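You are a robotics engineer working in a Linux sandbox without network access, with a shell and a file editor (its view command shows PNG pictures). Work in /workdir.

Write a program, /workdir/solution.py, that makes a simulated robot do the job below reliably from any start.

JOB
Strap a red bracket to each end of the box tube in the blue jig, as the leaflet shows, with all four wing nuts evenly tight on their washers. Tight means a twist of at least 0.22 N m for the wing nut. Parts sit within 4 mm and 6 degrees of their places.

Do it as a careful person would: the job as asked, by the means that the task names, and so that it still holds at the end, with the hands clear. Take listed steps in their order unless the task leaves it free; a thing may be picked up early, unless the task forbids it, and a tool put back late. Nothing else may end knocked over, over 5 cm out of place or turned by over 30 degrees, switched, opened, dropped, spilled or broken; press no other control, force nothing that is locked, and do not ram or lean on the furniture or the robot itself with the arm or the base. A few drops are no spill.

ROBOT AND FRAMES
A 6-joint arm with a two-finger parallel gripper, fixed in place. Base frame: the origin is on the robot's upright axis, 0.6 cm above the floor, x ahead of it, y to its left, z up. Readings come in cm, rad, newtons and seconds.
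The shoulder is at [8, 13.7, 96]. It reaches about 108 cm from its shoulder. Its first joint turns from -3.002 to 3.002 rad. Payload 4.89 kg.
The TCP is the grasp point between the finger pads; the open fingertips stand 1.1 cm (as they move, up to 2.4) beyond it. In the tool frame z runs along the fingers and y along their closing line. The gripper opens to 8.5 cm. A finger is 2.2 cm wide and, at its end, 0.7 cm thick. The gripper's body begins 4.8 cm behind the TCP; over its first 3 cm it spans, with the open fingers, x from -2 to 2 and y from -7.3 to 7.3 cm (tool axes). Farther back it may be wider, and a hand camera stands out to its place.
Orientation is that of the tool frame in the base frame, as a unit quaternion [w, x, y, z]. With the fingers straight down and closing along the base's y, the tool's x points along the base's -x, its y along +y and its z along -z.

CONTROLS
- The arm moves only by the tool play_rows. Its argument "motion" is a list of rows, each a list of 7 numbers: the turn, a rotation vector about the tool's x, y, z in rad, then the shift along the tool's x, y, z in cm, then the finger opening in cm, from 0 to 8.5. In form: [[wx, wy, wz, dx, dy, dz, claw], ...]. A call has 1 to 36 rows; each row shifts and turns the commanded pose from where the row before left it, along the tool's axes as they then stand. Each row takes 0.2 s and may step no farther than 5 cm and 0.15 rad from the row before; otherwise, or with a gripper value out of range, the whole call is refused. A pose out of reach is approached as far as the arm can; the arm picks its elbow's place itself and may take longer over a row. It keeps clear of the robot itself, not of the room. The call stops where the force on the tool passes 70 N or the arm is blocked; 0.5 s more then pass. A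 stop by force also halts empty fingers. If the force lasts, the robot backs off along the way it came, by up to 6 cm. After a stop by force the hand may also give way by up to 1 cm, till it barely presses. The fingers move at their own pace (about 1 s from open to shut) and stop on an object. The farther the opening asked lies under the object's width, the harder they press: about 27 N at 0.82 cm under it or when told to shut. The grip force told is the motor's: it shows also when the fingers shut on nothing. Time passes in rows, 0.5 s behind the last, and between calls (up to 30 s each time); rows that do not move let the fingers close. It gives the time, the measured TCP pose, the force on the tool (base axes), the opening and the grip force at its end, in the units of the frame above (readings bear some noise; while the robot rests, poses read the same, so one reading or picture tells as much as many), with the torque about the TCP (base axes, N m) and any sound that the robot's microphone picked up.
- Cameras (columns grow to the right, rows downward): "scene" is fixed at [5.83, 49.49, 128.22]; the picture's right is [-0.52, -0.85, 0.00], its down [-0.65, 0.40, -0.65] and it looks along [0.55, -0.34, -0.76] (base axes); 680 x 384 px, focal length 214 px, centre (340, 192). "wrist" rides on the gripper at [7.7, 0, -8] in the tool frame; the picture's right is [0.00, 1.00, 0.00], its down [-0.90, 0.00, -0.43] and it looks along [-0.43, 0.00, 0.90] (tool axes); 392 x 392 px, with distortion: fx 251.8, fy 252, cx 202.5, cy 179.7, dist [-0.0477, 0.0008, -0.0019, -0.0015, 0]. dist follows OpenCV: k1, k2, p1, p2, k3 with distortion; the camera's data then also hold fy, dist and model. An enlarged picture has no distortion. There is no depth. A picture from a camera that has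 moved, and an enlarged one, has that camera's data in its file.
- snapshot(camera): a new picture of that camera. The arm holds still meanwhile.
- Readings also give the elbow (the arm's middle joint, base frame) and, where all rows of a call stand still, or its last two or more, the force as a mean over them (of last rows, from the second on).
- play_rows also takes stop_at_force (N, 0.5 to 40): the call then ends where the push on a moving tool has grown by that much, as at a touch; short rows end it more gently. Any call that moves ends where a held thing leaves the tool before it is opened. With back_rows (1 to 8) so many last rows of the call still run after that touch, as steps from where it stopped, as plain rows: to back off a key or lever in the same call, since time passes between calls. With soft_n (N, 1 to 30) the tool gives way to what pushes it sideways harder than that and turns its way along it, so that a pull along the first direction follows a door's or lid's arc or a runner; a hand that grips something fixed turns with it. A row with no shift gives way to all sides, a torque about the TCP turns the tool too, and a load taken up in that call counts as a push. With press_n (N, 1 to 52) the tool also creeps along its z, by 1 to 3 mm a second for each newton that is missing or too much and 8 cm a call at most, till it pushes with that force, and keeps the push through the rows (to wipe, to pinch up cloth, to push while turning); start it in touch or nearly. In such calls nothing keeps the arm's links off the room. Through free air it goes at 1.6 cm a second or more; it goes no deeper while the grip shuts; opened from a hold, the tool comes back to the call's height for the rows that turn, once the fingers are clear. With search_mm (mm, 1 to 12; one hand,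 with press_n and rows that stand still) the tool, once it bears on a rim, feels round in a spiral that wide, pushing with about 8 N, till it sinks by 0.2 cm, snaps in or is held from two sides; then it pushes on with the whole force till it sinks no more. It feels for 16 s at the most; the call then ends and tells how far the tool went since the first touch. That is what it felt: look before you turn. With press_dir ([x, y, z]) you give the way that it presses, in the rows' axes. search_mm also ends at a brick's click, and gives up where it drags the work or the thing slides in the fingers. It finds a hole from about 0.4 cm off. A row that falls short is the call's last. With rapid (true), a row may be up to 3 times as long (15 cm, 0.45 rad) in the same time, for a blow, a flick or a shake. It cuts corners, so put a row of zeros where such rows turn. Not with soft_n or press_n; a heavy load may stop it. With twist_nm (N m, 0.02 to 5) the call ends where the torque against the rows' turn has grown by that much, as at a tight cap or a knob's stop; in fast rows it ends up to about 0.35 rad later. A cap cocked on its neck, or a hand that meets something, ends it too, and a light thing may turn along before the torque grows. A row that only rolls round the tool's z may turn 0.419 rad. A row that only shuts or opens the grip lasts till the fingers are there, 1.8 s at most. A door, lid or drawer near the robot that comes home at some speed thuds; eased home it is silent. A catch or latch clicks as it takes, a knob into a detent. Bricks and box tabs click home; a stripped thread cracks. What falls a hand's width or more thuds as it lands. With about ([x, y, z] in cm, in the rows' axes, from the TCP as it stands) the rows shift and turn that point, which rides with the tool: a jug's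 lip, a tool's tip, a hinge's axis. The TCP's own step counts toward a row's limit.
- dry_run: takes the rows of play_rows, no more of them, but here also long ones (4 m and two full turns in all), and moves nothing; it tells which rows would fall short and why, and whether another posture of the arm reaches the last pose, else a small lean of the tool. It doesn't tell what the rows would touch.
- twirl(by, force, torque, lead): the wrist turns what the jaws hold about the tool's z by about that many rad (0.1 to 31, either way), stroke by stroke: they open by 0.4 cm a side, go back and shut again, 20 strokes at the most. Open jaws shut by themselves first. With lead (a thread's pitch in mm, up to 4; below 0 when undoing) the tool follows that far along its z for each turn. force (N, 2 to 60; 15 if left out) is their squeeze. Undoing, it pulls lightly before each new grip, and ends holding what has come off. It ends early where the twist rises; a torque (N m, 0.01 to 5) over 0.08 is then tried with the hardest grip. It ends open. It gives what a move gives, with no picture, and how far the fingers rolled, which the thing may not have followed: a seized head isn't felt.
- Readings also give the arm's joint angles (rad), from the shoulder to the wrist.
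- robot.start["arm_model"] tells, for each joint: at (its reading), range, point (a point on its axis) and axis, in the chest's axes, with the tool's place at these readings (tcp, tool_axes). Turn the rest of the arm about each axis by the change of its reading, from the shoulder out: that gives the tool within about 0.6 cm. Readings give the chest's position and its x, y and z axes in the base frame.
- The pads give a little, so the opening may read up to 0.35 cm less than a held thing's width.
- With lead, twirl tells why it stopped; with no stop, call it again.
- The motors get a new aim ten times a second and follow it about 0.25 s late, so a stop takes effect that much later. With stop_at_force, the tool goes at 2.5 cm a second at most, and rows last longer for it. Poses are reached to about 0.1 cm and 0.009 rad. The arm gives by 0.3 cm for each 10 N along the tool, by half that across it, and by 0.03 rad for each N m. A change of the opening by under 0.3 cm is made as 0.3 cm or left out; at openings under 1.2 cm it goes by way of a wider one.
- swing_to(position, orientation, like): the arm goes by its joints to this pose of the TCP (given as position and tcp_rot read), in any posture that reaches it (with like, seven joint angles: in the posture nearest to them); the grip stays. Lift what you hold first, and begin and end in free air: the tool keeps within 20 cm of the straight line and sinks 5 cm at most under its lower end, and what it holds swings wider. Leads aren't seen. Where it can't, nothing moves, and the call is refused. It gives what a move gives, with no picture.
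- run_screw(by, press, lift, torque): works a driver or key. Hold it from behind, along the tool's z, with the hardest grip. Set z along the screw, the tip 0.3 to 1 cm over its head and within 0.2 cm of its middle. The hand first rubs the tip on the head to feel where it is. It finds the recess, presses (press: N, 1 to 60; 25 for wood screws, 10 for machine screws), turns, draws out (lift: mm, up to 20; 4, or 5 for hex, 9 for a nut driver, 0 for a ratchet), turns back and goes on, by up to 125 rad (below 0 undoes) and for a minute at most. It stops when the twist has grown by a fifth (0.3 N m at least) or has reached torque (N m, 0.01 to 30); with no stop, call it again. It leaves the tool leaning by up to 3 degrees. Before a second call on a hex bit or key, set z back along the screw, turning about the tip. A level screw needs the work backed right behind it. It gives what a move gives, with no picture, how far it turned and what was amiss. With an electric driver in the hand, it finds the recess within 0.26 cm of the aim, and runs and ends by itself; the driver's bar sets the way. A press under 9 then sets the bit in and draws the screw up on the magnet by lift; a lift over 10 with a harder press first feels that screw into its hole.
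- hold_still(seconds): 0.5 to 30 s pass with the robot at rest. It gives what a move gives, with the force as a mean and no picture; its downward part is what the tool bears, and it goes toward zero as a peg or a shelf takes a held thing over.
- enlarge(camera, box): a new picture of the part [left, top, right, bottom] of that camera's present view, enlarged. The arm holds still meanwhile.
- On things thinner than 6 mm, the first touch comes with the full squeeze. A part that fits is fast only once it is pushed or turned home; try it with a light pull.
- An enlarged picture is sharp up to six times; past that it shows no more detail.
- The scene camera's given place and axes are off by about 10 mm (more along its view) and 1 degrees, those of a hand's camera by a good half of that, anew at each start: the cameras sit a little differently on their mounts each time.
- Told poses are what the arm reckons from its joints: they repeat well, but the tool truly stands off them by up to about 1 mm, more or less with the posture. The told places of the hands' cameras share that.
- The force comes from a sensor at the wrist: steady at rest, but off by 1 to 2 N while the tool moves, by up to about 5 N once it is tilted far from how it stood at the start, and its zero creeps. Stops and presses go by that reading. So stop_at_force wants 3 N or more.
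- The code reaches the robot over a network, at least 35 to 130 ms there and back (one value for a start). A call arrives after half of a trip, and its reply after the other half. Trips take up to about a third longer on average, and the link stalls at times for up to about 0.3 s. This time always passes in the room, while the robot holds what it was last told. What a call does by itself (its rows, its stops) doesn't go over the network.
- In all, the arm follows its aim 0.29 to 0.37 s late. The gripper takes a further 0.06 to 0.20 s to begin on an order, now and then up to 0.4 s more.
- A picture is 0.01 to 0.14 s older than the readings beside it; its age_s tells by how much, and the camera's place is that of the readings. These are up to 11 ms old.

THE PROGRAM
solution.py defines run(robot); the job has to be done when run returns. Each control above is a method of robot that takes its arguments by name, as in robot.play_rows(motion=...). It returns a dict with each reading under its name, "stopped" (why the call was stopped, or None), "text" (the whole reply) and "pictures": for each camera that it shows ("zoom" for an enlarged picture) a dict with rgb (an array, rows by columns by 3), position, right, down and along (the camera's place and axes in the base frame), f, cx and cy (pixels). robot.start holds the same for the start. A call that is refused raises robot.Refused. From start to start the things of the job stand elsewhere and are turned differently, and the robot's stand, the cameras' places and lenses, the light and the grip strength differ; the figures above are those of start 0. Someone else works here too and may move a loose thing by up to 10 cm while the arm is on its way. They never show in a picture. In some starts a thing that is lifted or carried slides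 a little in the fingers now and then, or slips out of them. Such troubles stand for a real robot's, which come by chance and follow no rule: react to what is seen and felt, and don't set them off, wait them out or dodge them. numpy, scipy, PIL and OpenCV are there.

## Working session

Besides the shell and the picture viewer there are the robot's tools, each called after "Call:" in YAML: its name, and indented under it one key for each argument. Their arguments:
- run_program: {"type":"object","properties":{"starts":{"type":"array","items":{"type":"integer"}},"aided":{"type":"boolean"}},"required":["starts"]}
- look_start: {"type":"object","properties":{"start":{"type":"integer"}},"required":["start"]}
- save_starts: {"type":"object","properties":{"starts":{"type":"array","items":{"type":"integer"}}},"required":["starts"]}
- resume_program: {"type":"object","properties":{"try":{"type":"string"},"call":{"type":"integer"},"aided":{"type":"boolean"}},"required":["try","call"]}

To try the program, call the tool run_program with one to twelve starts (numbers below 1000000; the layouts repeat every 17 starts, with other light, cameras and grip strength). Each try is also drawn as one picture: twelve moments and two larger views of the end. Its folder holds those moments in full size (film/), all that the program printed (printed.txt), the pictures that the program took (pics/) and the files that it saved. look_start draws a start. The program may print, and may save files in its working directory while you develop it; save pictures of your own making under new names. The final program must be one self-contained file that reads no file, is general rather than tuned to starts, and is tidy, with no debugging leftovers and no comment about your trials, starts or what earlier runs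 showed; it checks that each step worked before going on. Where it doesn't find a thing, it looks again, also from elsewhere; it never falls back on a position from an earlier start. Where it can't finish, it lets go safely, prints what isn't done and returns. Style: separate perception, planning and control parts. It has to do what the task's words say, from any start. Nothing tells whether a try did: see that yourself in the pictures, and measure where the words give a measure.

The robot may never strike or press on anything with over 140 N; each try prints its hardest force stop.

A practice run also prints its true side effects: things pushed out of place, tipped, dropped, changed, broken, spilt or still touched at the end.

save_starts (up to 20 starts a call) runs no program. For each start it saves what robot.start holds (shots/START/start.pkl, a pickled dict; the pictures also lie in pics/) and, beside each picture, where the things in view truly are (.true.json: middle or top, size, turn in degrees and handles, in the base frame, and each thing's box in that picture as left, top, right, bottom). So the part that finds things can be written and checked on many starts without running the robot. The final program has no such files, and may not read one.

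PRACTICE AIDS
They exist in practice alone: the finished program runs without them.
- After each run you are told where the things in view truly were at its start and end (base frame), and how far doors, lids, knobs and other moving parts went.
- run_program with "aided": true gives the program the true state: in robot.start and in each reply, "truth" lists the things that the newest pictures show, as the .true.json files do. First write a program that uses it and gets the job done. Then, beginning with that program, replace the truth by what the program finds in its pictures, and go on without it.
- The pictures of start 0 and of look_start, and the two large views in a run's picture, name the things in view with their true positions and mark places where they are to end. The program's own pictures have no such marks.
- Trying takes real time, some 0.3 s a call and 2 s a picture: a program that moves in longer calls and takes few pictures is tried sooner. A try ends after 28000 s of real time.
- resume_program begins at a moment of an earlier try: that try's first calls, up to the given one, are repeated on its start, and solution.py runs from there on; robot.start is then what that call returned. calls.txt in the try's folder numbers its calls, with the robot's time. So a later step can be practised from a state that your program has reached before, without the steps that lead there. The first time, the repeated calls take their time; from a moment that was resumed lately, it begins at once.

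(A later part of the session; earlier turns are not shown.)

```bash
cd /workdir && wc -l src/*.py dev/*.py && cat src/a_geom.py src/b_shape.py src/c_parts.py
```

```text
   95 src/a_geom.py
  148 src/b_shape.py
   65 src/c_parts.py
  164 src/d_fit.py
   79 src/e1_detect.py
   62 src/e2_jig.py
   91 src/f_kin.py
   74 src/g1_route.py
  100 src/h_arm.py
   26 dev/devhooks.py
   53 dev/lib.py
   35 dev/m_cal.py
   22 dev/m_jig.py
   47 dev/m_parts.py
   15 dev/mont.py
   14 dev/showlog.py
    5 dev/t_scene.py
   11 dev/tile.py
   49 dev/x1.py
   39 dev/x2.py
   25 dev/x3.py
   28 dev/x4.py
   34 dev/xbase.py
 1281 total
import itertools
import math

import cv2
import numpy as np
from scipy import ndimage, optimize
from scipy.spatial import ConvexHull
from scipy.spatial.transform import Rotation

# ======================================================================
# Geometry (cm, rad; a pose is a 4 x 4 matrix)
# ======================================================================

EX, EY, EZ = np.eye(3)
rad = math.radians


def unit(v):
    v = np.asarray(v, float)
    return v / (np.linalg.norm(v, axis=-1, keepdims=True) + 1e-12)


def norm(v):
    return float(np.linalg.norm(v))


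def wrap(a, period=2 * math.pi):
    return (a + period / 2) % period - period / 2


def rot(vec):
    return cv2.Rodrigues(np.asarray(vec, float))[0]


def rotvec(R):
    return Rotation.from_matrix(R).as_rotvec()


def pose(R=None, p=(0, 0, 0)):
    T = np.eye(4)
    if R is not None:
        T[:3, :3] = R
    T[:3, 3] = p
    return T


def inv(T):
    return pose(T[:3, :3].T, -T[:3, :3].T @ T[:3, 3])


def apply(T, pts):
    return np.asarray(pts, float) @ T[:3, :3].T + T[:3, 3]


def shifted(T, d):
    """T moved by d, given in the axes of its parent frame."""
    return pose(T[:3, :3], T[:3, 3] + np.asarray(d, float))


def turned(T, vec, centre=None):
    """T turned by a rotation vector of its parent frame about a point (its own origin if none)."""
    centre = T[:3, 3] if centre is None else np.asarray(centre, float)
    R = rot(vec)
    return pose(R @ T[:3, :3], centre + R @ (T[:3, 3] - centre))


def frame_zx(z, x):
    """The rotation with this z axis and its x axis nearest to x."""
    z = unit(z)
    y = unit(np.cross(z, x))
    return np.column_stack([np.cross(y, z), y, z])


def heading(a):
    return np.array([math.cos(a), math.sin(a), 0.0])


def azimuth(v):
    return math.atan2(v[1], v[0])


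def angle_between(a, b):
    return math.acos(float(np.clip(unit(a) @ unit(b), -1, 1)))


def gap(A, B):
    """Distance and angle between two poses."""
    return norm(A[:3, 3] - B[:3, 3]), norm(rotvec(A[:3, :3].T @ B[:3, :3]))


def blend(A, B, s):
    R = A[:3, :3] @ rot(s * rotvec(A[:3, :3].T @ B[:3, :3]))
    return pose(R, (1 - s) * A[:3, 3] + s * B[:3, 3])


def block(xs, ys, zs):
    """Corners of a box with these ranges."""
    return np.array(list(itertools.product(xs, ys, zs)), float)


def lathe(profile, at=(0, 0), sides=32, phase=0.0):
    """Corners of an upright round or many-sided body with a profile of (radius, z)."""
    a = phase + np.arange(sides) * 2 * math.pi / sides
    return np.array([[at[0] + r * math.cos(t), at[1] + r * math.sin(t), z] for r, z in profile for t in a])


def mirrored(corners, axes):
    """A piece and its mirror images across the named axes."""
    signs = [(1, -1) if name in axes else (1,) for name in "xyz"]
    return [corners * s for s in itertools.product(*signs)]


class Boxes:
    """A set of oriented boxes: middles, axes (as columns) and half sizes."""

    def __init__(self, middle, axes, half):
        self.middle, self.axes, self.half = middle, axes, half

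    @staticmethod
    def around(pieces):
        low = np.array([p.min(0) for p in pieces]).reshape(-1, 3)
        high = np.array([p.max(0) for p in pieces]).reshape(-1, 3)
        return Boxes((low + high) / 2, np.tile(np.eye(3), (len(low), 1, 1)), (high - low) / 2)

    @staticmethod
    def join(sets):
        sets = [Boxes.around([]), *sets]
        return Boxes(*(np.concatenate([getattr(s, k) for s in sets]) for k in ("middle", "axes", "half")))

    def at(self, T):
        return Boxes(apply(T, self.middle), T[:3, :3] @ self.axes, self.half)

    def grown(self, by):
        return Boxes(self.middle, self.axes, self.half + by)

    def extent(self):
        return np.einsum("nij,nj->ni", np.abs(self.axes), self.half)

    def lowest(self):
        return float((self.middle - self.extent())[:, 2].min())

    def distance(self, points):
        """From each point to the nearest box."""
        local = np.einsum("pni,nij->pnj", np.reshape(points, (-1, 1, 3)) - self.middle, self.axes)
        return np.linalg.norm(np.maximum(np.abs(local) - self.half, 0), axis=2).min(1, initial=1e3)

    def clearance(self, other, most=2.0):
        """The least gap to another set by separating axes: negative for an overlap, capped at most."""
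        apart = np.abs(self.middle[:, None] - other.middle) - self.extent()[:, None] - other.extent()
        i, j = np.nonzero(apart.max(2) < most)
        if not len(i):
            return most
        A, B = self.axes[i], other.axes[j]
        a, b = A.transpose(0, 2, 1), B.transpose(0, 2, 1)
        across = np.cross(a[:, :, None], b[:, None]).reshape(-1, 9, 3) + 1e-7 * a[:, :1]
        lines = unit(np.concatenate([a, b, across], 1) * 1e3)
        gaps = (np.abs(lines @ (other.middle[j] - self.middle[i])[:, :, None])
                - np.abs(lines @ A) @ self.half[i][:, :, None] - np.abs(lines @ B) @ other.half[j][:, :, None])
        return min(most, float(gaps.max(1).min()))

    def entry(self, eye, points):
        """Where each ray from eye to a point first enters a box, as a share of its length (inf if never)."""
        start = np.einsum("ni,nij->nj", eye - self.middle, self.axes)
        way = ((points - eye) @ self.axes).transpose(1, 0, 2) + 1e-9
        a, b = (-self.half - start) / way, (self.half - start) / way
        near, far = np.minimum(a, b).max(2), np.maximum(a, b).min(2)
        return np.where((near < far) & (near > 0), near, np.inf).min(1, initial=np.inf)


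class Shape:
    """A rigid thing made of convex pieces, with points along its edges for matching to pictures.

    rings are the rims of holes: (middle, normal, radius). step is the spacing of the edge points.
    """

    def __init__(self, pieces, step, rings=(), boxes=None):
        self.corners, self.step = np.concatenate(pieces), step
        self.boxes = Boxes.around(boxes or pieces)
        self.middle = (self.corners.min(0) + self.corners.max(0)) / 2
        self.radius = float(np.linalg.norm(self.corners - self.middle, axis=1).max())
        faces, rows = [], []
        for piece in pieces:
            hull = ConvexHull(piece)
            faces.append(np.unique(hull.equations.round(6), axis=0))
            rows += self._edge_points(hull, step)
        for middle, normal, radius in rings:
            R = frame_zx(normal, (1, 0.1, 0.01))
            for a in np.linspace(0, 2 * math.pi, max(10, int(2 * math.pi * radius / step)), endpoint=False):
                rows.append((middle + radius * R @ heading(a), R @ heading(a + math.pi / 2), normal, normal, (1, 1, 0)))
        self.faces = np.concatenate(faces)
        self.first_face = np.cumsum([0] + [len(f) for f in faces[:-1]])
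        rows = np.array(rows, float)
        p, n1, n2 = rows[:, 0], rows[:, 2], rows[:, 3]
        seam = (self._inside(p + 0.02 * (n2 - n1)) | self._inside(p + 0.02 * (n1 - n2)))
        seam &= ~self._inside(p + 0.02 * (n1 + n2)) & (np.abs((n1 * n2).sum(1)) < 0.01)
        rows = rows[~seam & ~self._inside(p)]
        self.points, self.tangents, self.side1, self.side2 = (rows[:, k] for k in range(4))
        self.sharp, self.weight = rows[:, 4, 0] > 0, rows[:, 4, 1]

    @staticmethod
    def _edge_points(hull, step):
        rows = []
        for i, j in ((i, j) for i, near in enumerate(hull.neighbors) for j in near if j > i):
            n1, n2 = hull.equations[i, :3], hull.equations[j, :3]
            if n1 @ n2 < 0.9999:
                a, b = hull.points[np.intersect1d(hull.simplices[i], hull.simplices[j])]
                n = max(1, round(norm(b - a) / step))
                kind = (n1 @ n2 < 0.8, min(1.0, norm(b - a) / step), 0)
                rows += [(a + (k + 0.5) / n * (b - a), unit(b - a), n1, n2, kind) for k in range(n)]
        return rows

    def _inside(self, points):
        depth = points @ self.faces[:, :3].T + self.faces[:, 3]
        return (np.maximum.reduceat(depth, self.first_face, axis=1) < -0.005).any(1)

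    def hides(self, eye, points):
        """Which points the thing hides from the eye; both are in its own frame."""
        depth = points @ self.faces[:, :3].T + self.faces[:, 3] + 0.01
        rate = (eye - points) @ self.faces[:, :3].T + 1e-12
        t = -depth / rate
        enter = np.maximum.reduceat(np.where(rate < 0, t, 0), self.first_face, axis=1)
        leave = np.minimum.reduceat(np.where(rate > 0, t, 1), self.first_face, axis=1)
        return (np.maximum(enter, 0) < np.minimum(leave, 1)).any(1)

    def edges_seen(self, eye):
        """The edge points that show from an eye in the thing's frame, and their weights (outlines count most)."""
        look = eye - self.points
        front1, front2 = (look * self.side1).sum(1) > 0, (look * self.side2).sum(1) > 0
        index = np.nonzero((front1 != front2) | (self.sharp & front1))[0]
        index = index[~self.hides(eye, self.points[index])]
        crease = (front1 & front2)[index] & ((self.side1[index] * self.side2[index]).sum(1) < 0.99)
        return index, self.weight[index] * np.where(crease, 0.5, 1.0)

    def is_outline(self, eye, index):
        look = eye - self.points[index]
        return (look * self.side1[index]).sum(1) * (look * self.side2[index]).sum(1) < 0

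    def resting(self, R, xy, floor):
        """The pose with this rotation whose middle is over xy and whose lowest corner is on the floor."""
        middle = R @ self.middle
        return pose(R, (xy[0] - middle[0], xy[1] - middle[1], floor - (self.corners @ R[2]).min()))


# ======================================================================
# The things of the job
# ======================================================================

PLATE = 0.8             # thickness of the jig's plate; the jig's frame lies on its top, y away from the robot
POCKET_X = 9.3          # the straps' places along the jig
BOLT_X = 4.1            # the bolts' places along a strap, and the holes' along a bracket
BAR = 0.3               # thickness of a strap's bar
BOLT_TOP = 7.4
TUBE_HEIGHT = 6.0
SHEET = 0.3             # thickness of a bracket
WASHER = 0.2


def jig_shape():
    def stop(face, back, span, height, order):
        profile = ((face, 0), (back, 0), (back, height), ((face + back) / 2, height), (face, height - 0.4))
        return np.array([[a, b, z] for b in span for a, z in profile])[:, order]

    across, along = [0, 1, 2], [1, 0, 2]
    return Shape([block((-13.48, 13.48), (-6.79, 6.79), (-PLATE, 0)),
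                  *mirrored(stop(POCKET_X + 0.77, POCKET_X + 1.37, (3.2, 5.2), 1.135, across), "xy"),
                  *mirrored(stop(POCKET_X - 0.77, POCKET_X - 1.37, (3.2, 5.2), 1.135, across), "xy"),
                  *mirrored(stop(4.87, 5.47, (POCKET_X - 0.77, POCKET_X + 0.77), 1.135, along), "xy"),
                  *mirrored(stop(2.06, 2.66, (3.8, 6.2), 2.435, along), "xy"),
                  *mirrored(stop(11.06, 11.66, (-1.5, 1.5), 1.635, across), "x"),
                  *mirrored(lathe([(0.63, 0), (0.63, 0.45), (0.55, 0.54)], (4.5, 5.2), 6, math.pi / 2), "xy")], 0.5)


def strap_shape():
    """Its frame is under the middle of the bar, with z along the bolts."""
    return Shape([block((-4.8, 4.8), (-0.6, 0.6), (0, BAR)),
                  *mirrored(lathe([(0.69, BAR), (0.69, 0.83)], (BOLT_X, 0), 6), "x"),
                  *mirrored(lathe([(0.39, 0.83), (0.39, BOLT_TOP)], (BOLT_X, 0), 20), "x")], 0.22)


def tube_shape():
    return Shape([block((-11, 11), (-2, 2), (-TUBE_HEIGHT / 2, TUBE_HEIGHT / 2))], 0.4)


def bracket_shape():
    """Its frame is on top, midway between the bolt holes; the hanging flange is at +y."""
    holes = [(middle, normal, 0.475) for s in (1, -1) for middle, normal in (
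        ((s * BOLT_X, 0, 0), EZ), ((s * BOLT_X, 0, -SHEET), -EZ),
        ((s * 6.13, 2.15, -2.15), EY), ((s * 6.13, 2.15 - SHEET, -2.15), -EY))]
    return Shape([block((-7.8, 7.8), (-1.65, 2.15), (-SHEET, 0)),
                  block((-7.8, 7.8), (2.15 - SHEET, 2.15), (-3.8, -SHEET))], 0.22, holes)


def washer_shape():
    return Shape([lathe([(1.2, -WASHER / 2), (1.2, WASHER / 2)], sides=40)], 0.15,
                 [((0, 0, s * WASHER / 2), s * EZ, 0.435) for s in (1, -1)])


def nut_shape():
    """Its frame is under the hub, with the wings along x."""
    outline = [(0.75, 0.2), (1.3, 0.39), (1.9, 1.21), (1.85, 1.8), (1.62, 2.03), (1.14, 1.97), (0.72, 0.97)]
    wing = np.array([[x, y, z] for x, z in outline for y in (-0.16, 0.16)])
    return Shape([lathe([(0.845, 0), (0.845, 0.98)]), *mirrored(wing, "x")], 0.13,
                 [((0, 0, 0), -EZ, 0.5), ((0, 0, 0.98), EZ, 0.5)])


JIG = jig_shape()
```

```bash
cd /workdir && cat src/d_fit.py src/e1_detect.py src/e2_jig.py
```

```text
# ======================================================================
# Perception: pictures, and fitting the shapes to their edges
# ======================================================================

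class Picture:
    """An undistorted picture with its camera's pose. hand holds the boxes of the fingers that block its view."""

    COLOUR = np.array([[1 / 3, 1 / 3, 1 / 3], [2, -2, 0], [0.7, 0.7, -1.4]], np.float32)

    def __init__(self, shot, correction=np.eye(4)):
        self.rgb = np.asarray(shot["rgb"], np.uint8)
        self.told = pose(frame_zx(shot["along"], shot["right"]), shot["position"])
        self.f, self.centre = shot["f"], np.array([shot["cx"], shot["cy"]]) - 0.5
        self.size = np.array(self.rgb.shape[1::-1])
        self.camera = self.told @ correction
        self.tool, self.hand = None, Boxes.around([])
        self._slopes = {}

    @property
    def eye(self):
        return self.camera[:3, 3]

    def project(self, points):
        local = (points - self.eye) @ self.camera[:3, :3]
        return local[..., :2] / np.maximum(local[..., 2:], 0.1) * self.f + self.centre

    def rays(self, uv):
        flat = (np.asarray(uv, float) - self.centre) / self.f
        return np.concatenate([flat, np.ones_like(flat[..., :1])], -1) @ self.camera[:3, :3].T

    def on_level(self, uv, z):
        way = self.rays(uv)
        return self.eye + way * (z - self.eye[2]) / np.minimum(way[..., 2:], -1e-3)

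    def holds(self, uv, border=3):
        return ((uv > border) & (uv < self.size - 1 - border)).all(-1)

    def pixels_per_cm(self, point):
        return self.f / max(1.0, (point - self.eye) @ self.camera[:3, 2])

    def covered(self, boxes):
        """A mask of the pixels that these boxes cover."""
        mask = np.zeros(self.rgb.shape[:2], np.uint8)
        for middle, axes, half in zip(boxes.middle, boxes.axes, boxes.half):
            corners = middle + block(*zip(-half, half)) @ axes.T
            if ((corners - self.eye) @ self.camera[:3, 2]).max() > 1:
                outline = cv2.convexHull(np.clip(self.project(corners), -2e4, 2e4).astype(np.int32))
                cv2.fillConvexPoly(mask, outline, 1)
        return mask > 0

    def slopes(self, blur):
        """The structure tensor (xx, xy, yy) of the colour's slope, relative to the local brightness."""
        blur = 0.8 * 1.5 ** max(0, round(math.log(blur / 0.8, 1.5)))
        if blur not in self._slopes:
            image = cv2.GaussianBlur(self.rgb.astype(np.float32) @ self.COLOUR.T, (0, 0), blur)
            image[..., 1:] /= image[..., :1] + 25
            gain = np.full_like(image, (blur + 0.5) / 8)
            gain[..., 0] /= cv2.blur(image[..., 0], (int(6 * blur) * 2 + 1,) * 2) + 20
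            gx, gy = (cv2.Sobel(image, cv2.CV_32F, *d) * gain for d in ((1, 0), (0, 1)))
            self._slopes[blur] = np.stack([(gx * gx).sum(2), (gx * gy).sum(2), (gy * gy).sum(2)], -1)
        return self._slopes[blur]

    def edges(self, shape, T, screens=None):
        """The shape's edge points that show here: indices, weights, pixels and outward normals in the picture."""
        index, weight = shape.edges_seen(apply(inv(T), self.eye))
        points = apply(T, shape.points[index])
        uv = self.project(points)
        along = unit(self.project(points + 0.01 * shape.tangents[index] @ T[:3, :3].T) - uv)
        normal = along[:, ::-1] * (1, -1)
        outward = self.project(points + 0.01 * (shape.side1 + shape.side2)[index] @ T[:3, :3].T) - uv
        normal[(normal * outward).sum(1) < 0] *= -1
        keep = self.holds(uv)
        for boxes in (self.hand, screens):
            if boxes is not None and keep.any():
                reach = np.linalg.norm(points[keep] - self.eye, axis=1)
                keep[keep] = boxes.entry(self.eye, points[keep]) > 1 - 0.15 / reach
        return index[keep], weight[keep], uv[keep], normal[keep]


def sample(image, uv):
    """An image's values at an array of pixels."""
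    flat = np.reshape(uv, (-1, 2)).astype(np.float32)
    grid = np.concatenate([flat, np.zeros((1024 - len(flat) % 1024, 2), np.float32)]).reshape(-1, 1024, 2)
    values = cv2.remap(image, grid, None, cv2.INTER_LINEAR, borderMode=cv2.BORDER_REPLICATE)
    return values.reshape(-1, *image.shape[2:])[:len(flat)].reshape(*np.shape(uv)[:-1], *image.shape[2:])


FAINT_EDGE = 0.04


def find_edges(picture, uv, normal, reach, outline=False):
    """Along each normal, the offset (pixels) of the likeliest edge within reach, and how distinct it is.

    On an outline the outermost edge is preferred, since shiny things have streaks inside.
    """
    steps = np.linspace(-1.3, 1.3, 27) * reach
    tensor = sample(picture.slopes(reach / 6), uv[:, None] + steps[:, None] * normal[:, None])
    nx, ny = normal[:, :1], normal[:, 1:]
    across = np.maximum(tensor[..., 0] * nx * nx + 2 * tensor[..., 1] * nx * ny + tensor[..., 2] * ny * ny, 0)
    aligned = (across / (tensor[..., 0] + tensor[..., 2] + 1e-9))[:, 1:-1] ** 2
    slope = np.sqrt(across)
    before, here, after = slope[:, :-2], slope[:, 1:-1], slope[:, 2:]
    distinct = aligned * here ** 2 / (here ** 2 + FAINT_EDGE ** 2) * ((here >= before) & (here > after))
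    beyond = np.maximum.accumulate(np.pad(distinct, ((0, 0), (0, 1)))[:, :0:-1], axis=1)[:, ::-1]
    merit = distinct * here ** 0.2 * (1 - 0.6 * np.reshape(outline, (-1, 1)) * beyond ** 2)
    best = np.argmax(merit * np.exp(-(steps[1:-1] / reach) ** 2), axis=1)
    pick = np.arange(len(uv)), best
    fine = 0.5 * (after[pick] - before[pick]) / np.maximum(2 * here[pick] - before[pick] - after[pick], 1e-9)
    return steps[1:-1][best] + np.clip(fine, -0.5, 0.5) * (steps[1] - steps[0]), distinct[pick]


def edge_gradient(picture, points, normal):
    """Pixels along each normal for a centimetre that its point moves along each base axis."""
    local = (points - picture.eye) @ picture.camera[:3, :3]
    slope = np.column_stack([normal, -(normal * local[:, :2]).sum(1) / local[:, 2]])
    return slope * (picture.f / local[:, 2:]) @ picture.camera[:3, :3].T


FREE = (1, 1, 1, 3, 3, 3)
LEVEL = (1e-4, 1e-4, 1, 3, 3, 3)
FLAT = (1e-4, 1e-4, 1, 3, 3, 1e-3)


def fit(shape, T, pictures, reach=(0.3, 0.25, 0.2, 0.12, 0.08, 0.06), slack=FREE, screens=None, axes=np.eye(3)):
    """Draws a pose onto the edges in some pictures. Gives the pose and the share of its edges that are there.

    reach lists how far (cm) edges are sought, round by round. slack tells how far the pose may
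    turn about and shift along the axes. Each picture may slide a little, as the arm's poses are not exact.
    """
    size = 6 + 2 * len(pictures)
    state = np.zeros(size)
    stiffness = np.concatenate([slack, np.full(size - 6, 0.03 if len(pictures) > 1 else 1e-4)]) ** -2.0
    score = 0.0
    for radius in reach:
        middle = apply(T, shape.middle)
        rows, misses, weights, distincts = [], [], [], []
        for k, picture in enumerate(pictures):
            index, weight, uv, normal = picture.edges(shape, T, screens)
            scale = picture.pixels_per_cm(middle)
            pixels = max(2.0, radius * scale)
            outline = shape.is_outline(apply(inv(T), picture.eye), index)
            miss, distinct = find_edges(picture, uv + scale * state[6 + 2 * k:8 + 2 * k], normal, pixels, outline)
            points = apply(T, shape.points[index])
            slope = edge_gradient(picture, points, normal)
            row = np.zeros((len(index), size))
            row[:, :3], row[:, 3:6] = np.cross(points - middle, slope) @ axes, slope @ axes
            row[:, 6 + 2 * k:8 + 2 * k] = scale * normal
            rows.append(row / pixels)
            misses.append(miss / pixels)
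            weights.append(weight)
            distincts.append(distinct)
        J, miss, weight, distinct = map(np.concatenate, (rows, misses, weights, distincts))
        if weight.sum() < 6:
            return T, 0.0
        step = np.zeros(size)
        for width in (1.0, 0.6, 0.4, 0.3):
            w = 2 * weight * distinct / (1 + ((miss - J @ step) / width) ** 2) ** 2
            step = np.linalg.solve(J.T @ (J * w[:, None]) + np.diag(stiffness), J.T @ (w * miss) - stiffness * state)
        state += step
        T = shifted(turned(T, axes @ step[:3], middle), axes @ step[3:6])
        score = float(weight @ (distinct * np.exp(-((miss - J @ step) / 0.7) ** 2)) / weight.sum())
    return T, score


def edge_field(picture, z, cell, known):
    """The picture's edge directions (doubled angles) laid on a grid at height z, less the edges of known things."""
    border = np.array(list(itertools.product((0, 0.5, 1), repeat=2))) * (picture.size - 1)
    middle = picture.on_level(picture.size / 2, z)[:2]
    foot = np.clip(picture.on_level(border, z)[:, :2], middle - 45, middle + 45)
    low = foot.min(0)
    nx, ny = 2 * np.ceil((foot.max(0) - low) / cell).astype(int)
    X, Y = np.meshgrid(low[0] + (np.arange(nx) - 0.5) * cell / 2, low[1] + (np.arange(ny) - 0.5) * cell / 2)
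    uv = picture.project(np.stack([X, Y, np.full_like(X, z)], -1))
    pixels = cell * picture.pixels_per_cm(np.append(middle, z))
    tensor = picture.slopes(0.4 * pixels)
    open_view = 1 - picture.covered(picture.hand).astype(np.float32)
    for shape, T in known:
        _, _, spots, normals = picture.edges(shape, T)
        half = 0.6 * shape.step * picture.pixels_per_cm(T[:3, 3]) * normals[:, ::-1] * (1, -1)
        cv2.polylines(open_view, np.stack([spots - half, spots + half], 1).round().astype(np.int32), False, 0.2, 3)
    power = tensor[..., 0] + tensor[..., 2]
    distinct = sample(open_view * power / (power + FAINT_EDGE ** 2), uv) * picture.holds(uv)
    xx, xy, yy = np.moveaxis(sample(tensor, uv), -1, 0)
    along_y, along_x = np.gradient(uv, axis=(0, 1))
    du, dv = np.moveaxis(along_x + 1j * along_y, -1, 0)
    doubled = xx * du * du + 2 * xy * du * dv + yy * dv * dv
    doubled *= distinct / (xx * abs(du) ** 2 + 2 * xy * (du * dv.conj()).real + yy * abs(dv) ** 2 + 1e-12)
    field = cv2.GaussianBlur(np.stack([doubled.real, doubled.imag], -1).astype(np.float32), (0, 0), 0.8)
    return cv2.resize(field, (nx // 2, ny // 2), interpolation=cv2.INTER_AREA), low


def outline_template(shape, T, eye, z, cell, half):
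    """How the shape's edges fall on such a grid around its middle, seen from the eye."""
    index, weight = shape.edges_seen(apply(inv(T), eye))
    points = apply(T, shape.points[index])
    ends = np.stack([points, points + 0.01 * shape.tangents[index] @ T[:3, :3].T]) - eye
    flat = (eye + ends * (z - eye[2]) / ends[..., 2:])[..., :2]
    tx, ty = unit(flat[1] - flat[0]).T
    col, row = np.clip(np.round((flat[0] - apply(T, shape.middle)[:2]) / cell).astype(int) + half, 0, 2 * half).T
    template = np.zeros((2 * half + 1, 2 * half + 1, 2), np.float32)
    np.add.at(template, (row, col), np.column_stack([ty * ty - tx * tx, -2 * tx * ty]) * weight[:, None])
    return template / max(weight.sum(), 1)


def sweep(picture, shape, rotations, floor, cell, known=(), most=6, near=None):
    """Tries a shape in these rotations all over the floor in a picture; gives the best (score, pose) pairs.

    near = (point, radius) narrows the search.
    """
    z = floor + np.mean([apply(shape.resting(R, (0, 0), 0), shape.middle)[2] for R in rotations])
    field, low = edge_field(picture, z, cell, known)
    half = int(1.25 * shape.radius / cell)
    padded = np.pad(field, ((half, half), (half, half), (0, 0)))
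    rows, cols = np.indices(field.shape[:2])
    spots = np.stack([low[0] + cols * cell, low[1] + rows * cell, np.full(rows.shape, z)], -1)
    wanted = picture.holds(picture.project(spots))
    wanted &= cv2.blur(np.linalg.norm(field, axis=2), (half + 1, half + 1)) > 0.5 / half
    if near is not None:
        wanted &= np.linalg.norm(spots[..., :2] - near[0][:2], axis=2) < near[1]
    best, which = np.zeros(wanted.shape, np.float32), np.zeros(wanted.shape, int)
    if not wanted.any():
        return []
    tile = 0.5 * (picture.eye[2] - z) / cell
    cuts = [np.linspace(a.min(), a.max() + 1, int(np.ptp(a) / tile) + 2).astype(int) for a in np.nonzero(wanted)]
    for (r0, r1), (c0, c1) in itertools.product(itertools.pairwise(cuts[0]), itertools.pairwise(cuts[1])):
        part = np.s_[r0:r1, c0:c1]
        if wanted[part].any():
            middle = spots[part][wanted[part]].mean(0)
            scores = np.array([cv2.matchTemplate(
                padded[r0:r1 + 2 * half, c0:c1 + 2 * half],
                outline_template(shape, shape.resting(R, middle, floor), picture.eye, z, cell, half).astype(np.float32),
                cv2.TM_CCORR) for R in rotations])
            best[part], which[part] = scores.max(0) * wanted[part], scores.argmax(0)
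    peaks = np.argwhere((best == ndimage.maximum_filter(best, max(3, half // 3))) & (best > 0.1))
    peaks = sorted(map(tuple, peaks), key=lambda at: -best[at])[:most]
    return [(float(best[at]), shape.resting(rotations[which[at]], spots[at], floor)) for at in peaks]


def spun(rests, count, span=2 * math.pi):
    """Each of these rotations at count headings."""
    return [rot(EZ * span * k / count) @ R for R in rests for k in range(count)]


def log_colour(rgb):
    return np.log(np.asarray(rgb, np.float32) + 12)


def upright_jig(T):
    """The jig's pose, level and with its y axis pointing away from the robot."""
    x = T[:3, 0] * np.sign(T[:2, 1] @ T[:2, 3])
    return pose(frame_zx(EZ, x), T[:3, 3])


def blue_patches(picture):
    """Poses in which the jig would fill one of the picture's blue patches; its size tells its distance."""
    colour = cv2.GaussianBlur(log_colour(picture.rgb), (0, 0), 1.2)
    blue = np.minimum(colour[..., 2] - colour[..., 0], 2 * (colour[..., 2] - colour[..., 1]))
    blue = (blue - np.median(blue)) * ~picture.covered(picture.hand)
    poses = []
    for level in (0.12, 0.2, 0.3, 0.42):
        mask = cv2.morphologyEx((blue > level).astype(np.uint8), cv2.MORPH_CLOSE, np.ones((3, 3)))
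        for contour in cv2.findContours(mask, cv2.RETR_EXTERNAL, cv2.CHAIN_APPROX_NONE)[0]:
            rays = picture.rays(contour[:, 0])
            if cv2.contourArea(contour) < 150 or rays[:, 2].max() > -0.2:
                continue
            middle, sides, degrees = cv2.minAreaRect((rays[:, :2] / -rays[:, 2:]).astype(np.float32))
            drop = 27.2 / max(sides)
            if 1.5 < max(sides) / min(sides) < 2.6 and 15 < drop < 100:
                turn = rad(degrees) + (sides[1] > sides[0]) * math.pi / 2
                poses.append(pose(rot(EZ * turn), picture.eye + drop * np.append(middle, -1)))
    return poses


def fit_jig(picture, guesses):
    """The best fit of the jig from rough guesses, with its score."""
    rough = [fit(JIG, T, [picture], (1.5, 1.0, 0.7, 0.5, 0.3, 0.2), LEVEL) for T in guesses]
    return max(rough, key=lambda found: found[1], default=(None, 0.0))


def calibrate(sightings):
    """From (picture, jig pose) pairs: how the hand's camera really sits against its told pose, and the jig's pose."""
    matches = []
    for picture, T in sightings:
        index, _, uv, normal = picture.edges(JIG, T)
        miss, distinct = find_edges(picture, uv, normal, 2.0)
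        good = (distinct > 0.4) & (np.abs(miss) < 1)
        matches.append((picture, JIG.points[index][good], (uv + normal * miss[:, None])[good], normal[good]))
    first = upright_jig(sightings[0][1])

    def unpack(x):
        return pose(rot(x[:3]), x[3:6]), first @ pose(rot(x[6:9]), x[9:])

    def misses(x):
        correction, jig = unpack(x)
        rows = [x[6:8] / 3e-4]
        for picture, points, uv, normal in matches:
            local = apply(inv(picture.told @ correction) @ jig, points)
            rows.append(250 * ((local[:, :2] / local[:, 2:] + (picture.centre - uv) / picture.f) * normal).sum(1))
        return np.concatenate(rows)

    result = optimize.least_squares(misses, np.zeros(12), x_scale="jac", loss="soft_l1", f_scale=0.7)
    correction, jig = unpack(result.x)
    return correction, upright_jig(jig), float(np.sqrt(np.mean(result.fun ** 2)))
```

```bash
cd /workdir && cat src/f_kin.py src/g1_route.py src/h_arm.py
```

```text
# ======================================================================
# Planning: the arm's kinematics and the room it takes up
# ======================================================================

def fingertip(opening):
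    """How far the fingertips stand beyond the TCP; they swing on an arc."""
    return math.sqrt(5.7 ** 2 - (opening / 2 - 0.55) ** 2) - 3.27


def finger_boxes(opening, sweep=None):
    """The two fingers in the tool frame; with sweep, all the room they take on the way to that opening."""
    other = opening if sweep is None else sweep
    y0, y1, z = min(opening, other) / 2, max(opening, other) / 2, max(fingertip(opening), fingertip(other))
    return Boxes.around(mirrored(block((-1.1, 1.1), (y0, y1 + 0.75), (z - 3.8, z)), "y")
                        + mirrored(block((-0.9, 0.9), (y1 + 0.7, y1 + 1.25), (z - 3.8, z - 0.6)), "y"))


def knuckle_boxes(opening):
    y, z = opening / 2, fingertip(opening)
    return Boxes.around(mirrored(block((-1.5, 1.5), (y, y + 3.2), (z - 6.0, z - 3.8)), "y")
                        + mirrored(block((-2, 2), (0.6 * y, max(6.3, y + 3.1)), (-10.5, z - 5.6)), "y")
                        + [block((-2, 2), (-3, 3), (-10.5, -4.8))])


HAND_BODY = Boxes.join([
    Boxes.around([block((-3.8, 3.8), (-3.8, 3.8), (-19, -8.6)), block((-5.7, -3), (-1.5, 1.5), (-12.3, -7.7)),
                  block((3, 8), (-0.8, 0.8), (-12.5, -9))]),
    Boxes.around([block((-1.7, 1.7), (-2.2, 2.2), (-3.0, 0.5))]).at(pose(rot(EY * -0.443), (7.7, 0, -7.9)))])


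class Kinematics:
    """Closed-form kinematics of the six-joint arm in its elbow-up, wrist-out posture."""

    JOINTS = [0, 1, 3, 4, 5, 6]

    def __init__(self, start):
        model = start["arm_model"]
        point = np.array(model["point"])[self.JOINTS]
        sideways = heading(model["at"][0] + math.pi / 2)
        self.base = point[0] + start["chest position"]
        self.limits = np.array(model["range"])[self.JOINTS] + (0.06, -0.06)
        self.limits[2, 0], self.limits[4] = 0.25, (0.3, 2.8)
        self.upper = norm(np.cross(point[2] - point[1], sideways))
        self.fore = norm(np.cross(point[3] - point[2], sideways))
        self.offset = (point[4] - point[0]) @ sideways
        along = np.array(model["tool_axes"])[:, 2]
        self.link = norm(np.cross(model["tcp"] - point[4], along))
        self.hand = (model["tcp"] - point[4]) @ along

    def _frames(self, q):
        """Frames at the elbow, the wrist's first joint and the tool."""
        turn = rot(EZ * q[0])
        elbow = pose(turn @ rot(EY * (q[1] + q[2])), self.base + turn @ rot(EY * q[1]) @ EZ * self.upper)
        wrist = pose(turn @ rot(EY * (q[1] + q[2] - q[3])), apply(elbow, EZ * self.fore))
        R = wrist[:3, :3] @ rot(EX * (math.pi / 2 - q[4])) @ np.diag([-1.0, 1, -1]) @ rot(EZ * q[5])
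        return elbow, wrist, pose(R, apply(wrist, (self.link, self.offset, 0)) + R[:, 2] * self.hand)

    def forward(self, q):
        return self._frames(q)[2]

    def inverse(self, T, strict=True):
        """The joint angles for a tool pose, or None if it is out of reach (strict: or near a joint's limit)."""
        z = T[:3, 2]
        centre = T[:3, 3] - self.hand * z - self.base
        radius = math.hypot(centre[0], centre[1])
        if radius < 2 * self.offset:
            return None
        swing = azimuth(centre) - math.asin(self.offset / radius)
        out, sideways = heading(swing), heading(swing + math.pi / 2)
        pitch = math.atan2(-z @ out, -z[2])
        link = out * math.cos(pitch) - EZ * math.sin(pitch)
        r, h = (centre - self.link * link) @ out, centre[2] - self.link * link[2]
        cosine = (r * r + h * h - self.upper ** 2 - self.fore ** 2) / (2 * self.upper * self.fore)
        if abs(cosine) > 1:
            return None
        elbow = math.acos(cosine)
        shoulder = math.atan2(r, h) - math.atan2(self.fore * math.sin(elbow), self.upper + self.fore * cosine)
        roll = math.atan2(link @ T[:3, 1], -link @ T[:3, 0])
        q = np.array([swing, shoulder, elbow, shoulder + elbow - pitch, angle_between(z, sideways), roll])
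        return q if not strict or ((q > self.limits[:, 0]) & (q < self.limits[:, 1])).all() else None

    def boxes(self, q):
        """The forearm and the wrist."""
        elbow, wrist, tool = self._frames(q)
        return Boxes.join([
            Boxes.around([block((-4, 4), (-4.5, 5), (0, self.fore + 4))]).at(elbow),
            Boxes.around([block((-4, 4), (-5, self.offset + 4), (-4, 4)),
                          block((-5.8, self.link), (self.offset - 4, self.offset + 4), (-4, 4))]).at(wrist),
            Boxes.around([block((-3.9, 3.9), (-3.9, 3.9), (-self.hand - 5.8, -19))]).at(tool)])


def eased(steps):
    """Shares of the way, row by row, for a move that is so many full steps long."""
    count = math.ceil(steps + 1.0) if steps > 0.3 else 1
    k = np.arange(count)
    speed = np.minimum(1, (np.minimum(k, k[::-1]) + 1) / 2)
    return np.cumsum(speed) / speed.sum()


class Space:
    """The free room for the arm, with its fingers at some opening and perhaps a load (boxes in the tool frame)."""

    def __init__(self, kinematics, obstacles, opening, load=None):
        self.kin, self.obstacles = kinematics, obstacles
        self.front = Boxes.join([finger_boxes(opening), knuckle_boxes(opening).grown(0.15), HAND_BODY.grown(0.4)]
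                                + ([] if load is None else [load]))

    def clearance(self, T, most=2.0):
        """The least gap to the obstacles with the tool at T, or -inf if T is out of reach."""
        q = self.kin.inverse(T)
        if q is None:
            return -math.inf
        return Boxes.join([self.front.at(T), self.kin.boxes(q).grown(0.8)]).clearance(self.obstacles, most)

    def leg(self, A, B, step):
        """Poses from A to B: straight for the TCP, while the wrist turns the way its joints allow."""
        qa, qb = self.kin.inverse(A, strict=False), self.kin.inverse(B, strict=False)
        if qa is None or qb is None:
            return None

        def along(s):
            return pose(self.kin.forward(qa + s * (qb - qa))[:3, :3], (1 - s) * A[:3, 3] + s * B[:3, 3])

        marks = [along(s)[:3, :3] for s in np.linspace(0, 1, 7)]
        turn = 6 * max(norm(rotvec(a.T @ b) * (1, 1, 0.5)) for a, b in itertools.pairwise(marks))
        return [along(s) for s in eased(max(gap(A, B)[0] / step, turn / (0.032 * step)))]

    def route(self, A, B, step=4.5):
        """Poses along a clear way from A to B, or None."""
        ends = [(T, max(-1.0, self.clearance(T)) - 0.1) for T in (A, B)]

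        def clear(T):
            needed = min(1.5, *(room + 0.15 * gap(T, end)[0] for end, room in ends))
            return self.clearance(T) >= needed or gap(T, A)[0] < 0.5

        def raised(T, level, inward):
            return shifted(T, EZ * max(0.0, level - T[2, 3]) - inward * unit((T[:3, 3] - self.kin.base) * (1, 1, 0)))

        top = max(A[2, 3], B[2, 3])
        ways = [[]] + [[raised(A, top + up, a), raised(B, top + up, b)] for up in (0, 4, 9, 16, 26)
                       for a, b in ((0, 0), (3, 3), (0, 12), (12, 0), (12, 12), (25, 25))]
        for way in ways:
            poses = []
            for a, b in itertools.pairwise([A, *way, B]):
                leg = self.leg(a, b, step) if max(gap(a, b)) > 1e-3 else []
                if leg is None or not all(map(clear, leg[::-1])):
                    break
                poses += leg
            else:
                if all(clear(blend(a, b, 0.5)) for a, b in itertools.pairwise([A, *poses])):
                    return poses or [B]
        return None

    def viewpoints(self, mount, target, distances, elevations, azimuths, start):
        """Clear tool poses that aim the camera at the target, those nearest to start first."""
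        q0, found = self.kin.inverse(start, strict=False), []
        for rank, (distance, elevation) in enumerate(itertools.product(distances, elevations)):
            for turn in azimuths:
                way = heading(turn) * math.cos(elevation) - EZ * math.sin(elevation)
                T = pose(frame_zx(way, np.cross(EZ, heading(turn))), target - distance * way) @ inv(mount)
                if self.clearance(T) > 1.5:
                    found.append((0.5 * rank + np.abs(self.kin.inverse(T) - q0) @ (1, 1, 1, 1, 1, 0.5), T))
        return [T for _, T in sorted(found, key=lambda entry: entry[0])]


# ======================================================================
# Control: the arm and the hand's camera
# ======================================================================

class Setback(Exception):
    """A step did not work out; it may be tried anew."""


class Arm:
    """Moves the tool to poses given in the base frame, and keeps the latest readings."""

    def __init__(self, robot):
        self.robot = robot
        self.kin = Kinematics(robot.start)
        self._take(robot.start)
        self.aim, self.claw = self.pose, self.opening

    def _take(self, reply):
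        w, x, y, z = reply["tcp_rot"]
        self.pose = pose(Rotation.from_quat([x, y, z, w]).as_matrix(), reply["position"])
        self.force, self.torque = np.array(reply["wrist_force"], float), np.array(reply["torque"], float)
        self.opening, self.squeeze = reply["opening"], reply["finger_force"]
        self.stopped, self.text = reply["stopped"], reply["text"]
        self.reply = reply  # DEV

    def play(self, poses, **options):
        """Leads the tool through the poses, a row each. Gives why it stopped early, or None."""
        for first in range(0, len(poses), 36):
            part = [self.aim, *poses[first:first + 36]]
            steps = [inv(a) @ b for a, b in itertools.pairwise(part)]
            rows = np.array([[*rotvec(D[:3, :3]), *D[:3, 3], np.clip(self.claw, 0, 8.5)] for D in steps])
            rapid = not options and np.linalg.norm(rows[:, :3], axis=1).max() > 0.148
            self._take(self.robot.play_rows(motion=rows.round(6).tolist(), **({"rapid": True} if rapid else options)))
            shift, turn = gap(part[-1], self.pose)
            strayed = self.stopped or "press_n" in options or shift > 0.3 or turn > 0.03
            self.aim = self.pose if strayed else blend(part[-1], self.pose, 0.3)
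            if self.stopped:
                break
        return self.stopped

    def follow(self, poses):
        """Goes along a route that should be free."""
        if self.play(poses) or gap(self.pose, poses[-1])[0] > 1.5:
            raise Setback(f"a move was cut short ({self.stopped})")

    def line(self, T, step=2.5, **options):
        shift, turn = gap(self.aim, T)
        return self.play([blend(self.aim, T, s) for s in eased(max(shift / step, turn / 0.1))], **options)

    def settle(self, T, within=0.03, point=(0, 0, 2.4)):
        """Brings a point of the tool over its place more exactly than a single move does."""
        for attempt in range(8):
            miss = apply(T, point) - apply(self.pose, point)
            if norm(miss[:2]) < within and abs(miss[2]) < 0.3 and gap(T, self.pose)[1] < 0.015:
                break
            lift = 0.2 * (attempt % 2)
            self.line(shifted(T, EZ * lift))

    def grip(self, opening):
        self.claw = opening
        self.play([self.aim] * 2)

    def rest(self, seconds=0.5):
        self._take(self.robot.hold_still(seconds=seconds))


class Eye:
    """The camera on the hand."""

    def __init__(self, arm):
        self.arm = arm
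        shot = arm.robot.snapshot(camera="wrist")["pictures"]["wrist"]
        self.whole = Picture(shot)
        self.told_mount = inv(arm.pose) @ self.whole.told
        self.correction = np.eye(4)

    @property
    def mount(self):
        return self.told_mount @ self.correction

    def take(self, middle=None, half=185.0):
        """A picture of the square around a pixel of the whole view."""
        half = float(np.clip(half, 33, 185))
        u, v = np.clip(self.whole.size / 2 if middle is None else middle, half, self.whole.size - half).tolist()
        box = [int(u - half), int(v - half), int(u + half), int(v + half)]
        picture = Picture(self.arm.robot.enlarge(camera="wrist", box=box)["pictures"]["zoom"], self.correction)
        picture.tool = picture.told @ inv(self.told_mount)
        opening = self.arm.opening
        picture.hand = Boxes.join([finger_boxes(opening).grown(0.08), knuckle_boxes(opening).grown(0.1)]).at(picture.tool)
        DEV_picture(picture, self)  # DEV
        return picture

    def frame(self, points, border=1.0):
        """A picture that just holds these points with a border (cm) around them."""
        self.whole.camera = self.arm.pose @ self.mount
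        uv = np.clip(self.whole.project(points), 0, self.whole.size)
        half = np.ptp(uv, axis=0).max() / 2 + border * self.whole.pixels_per_cm(points.mean(0))
        return self.take((uv.min(0) + uv.max(0)) / 2, half)
```

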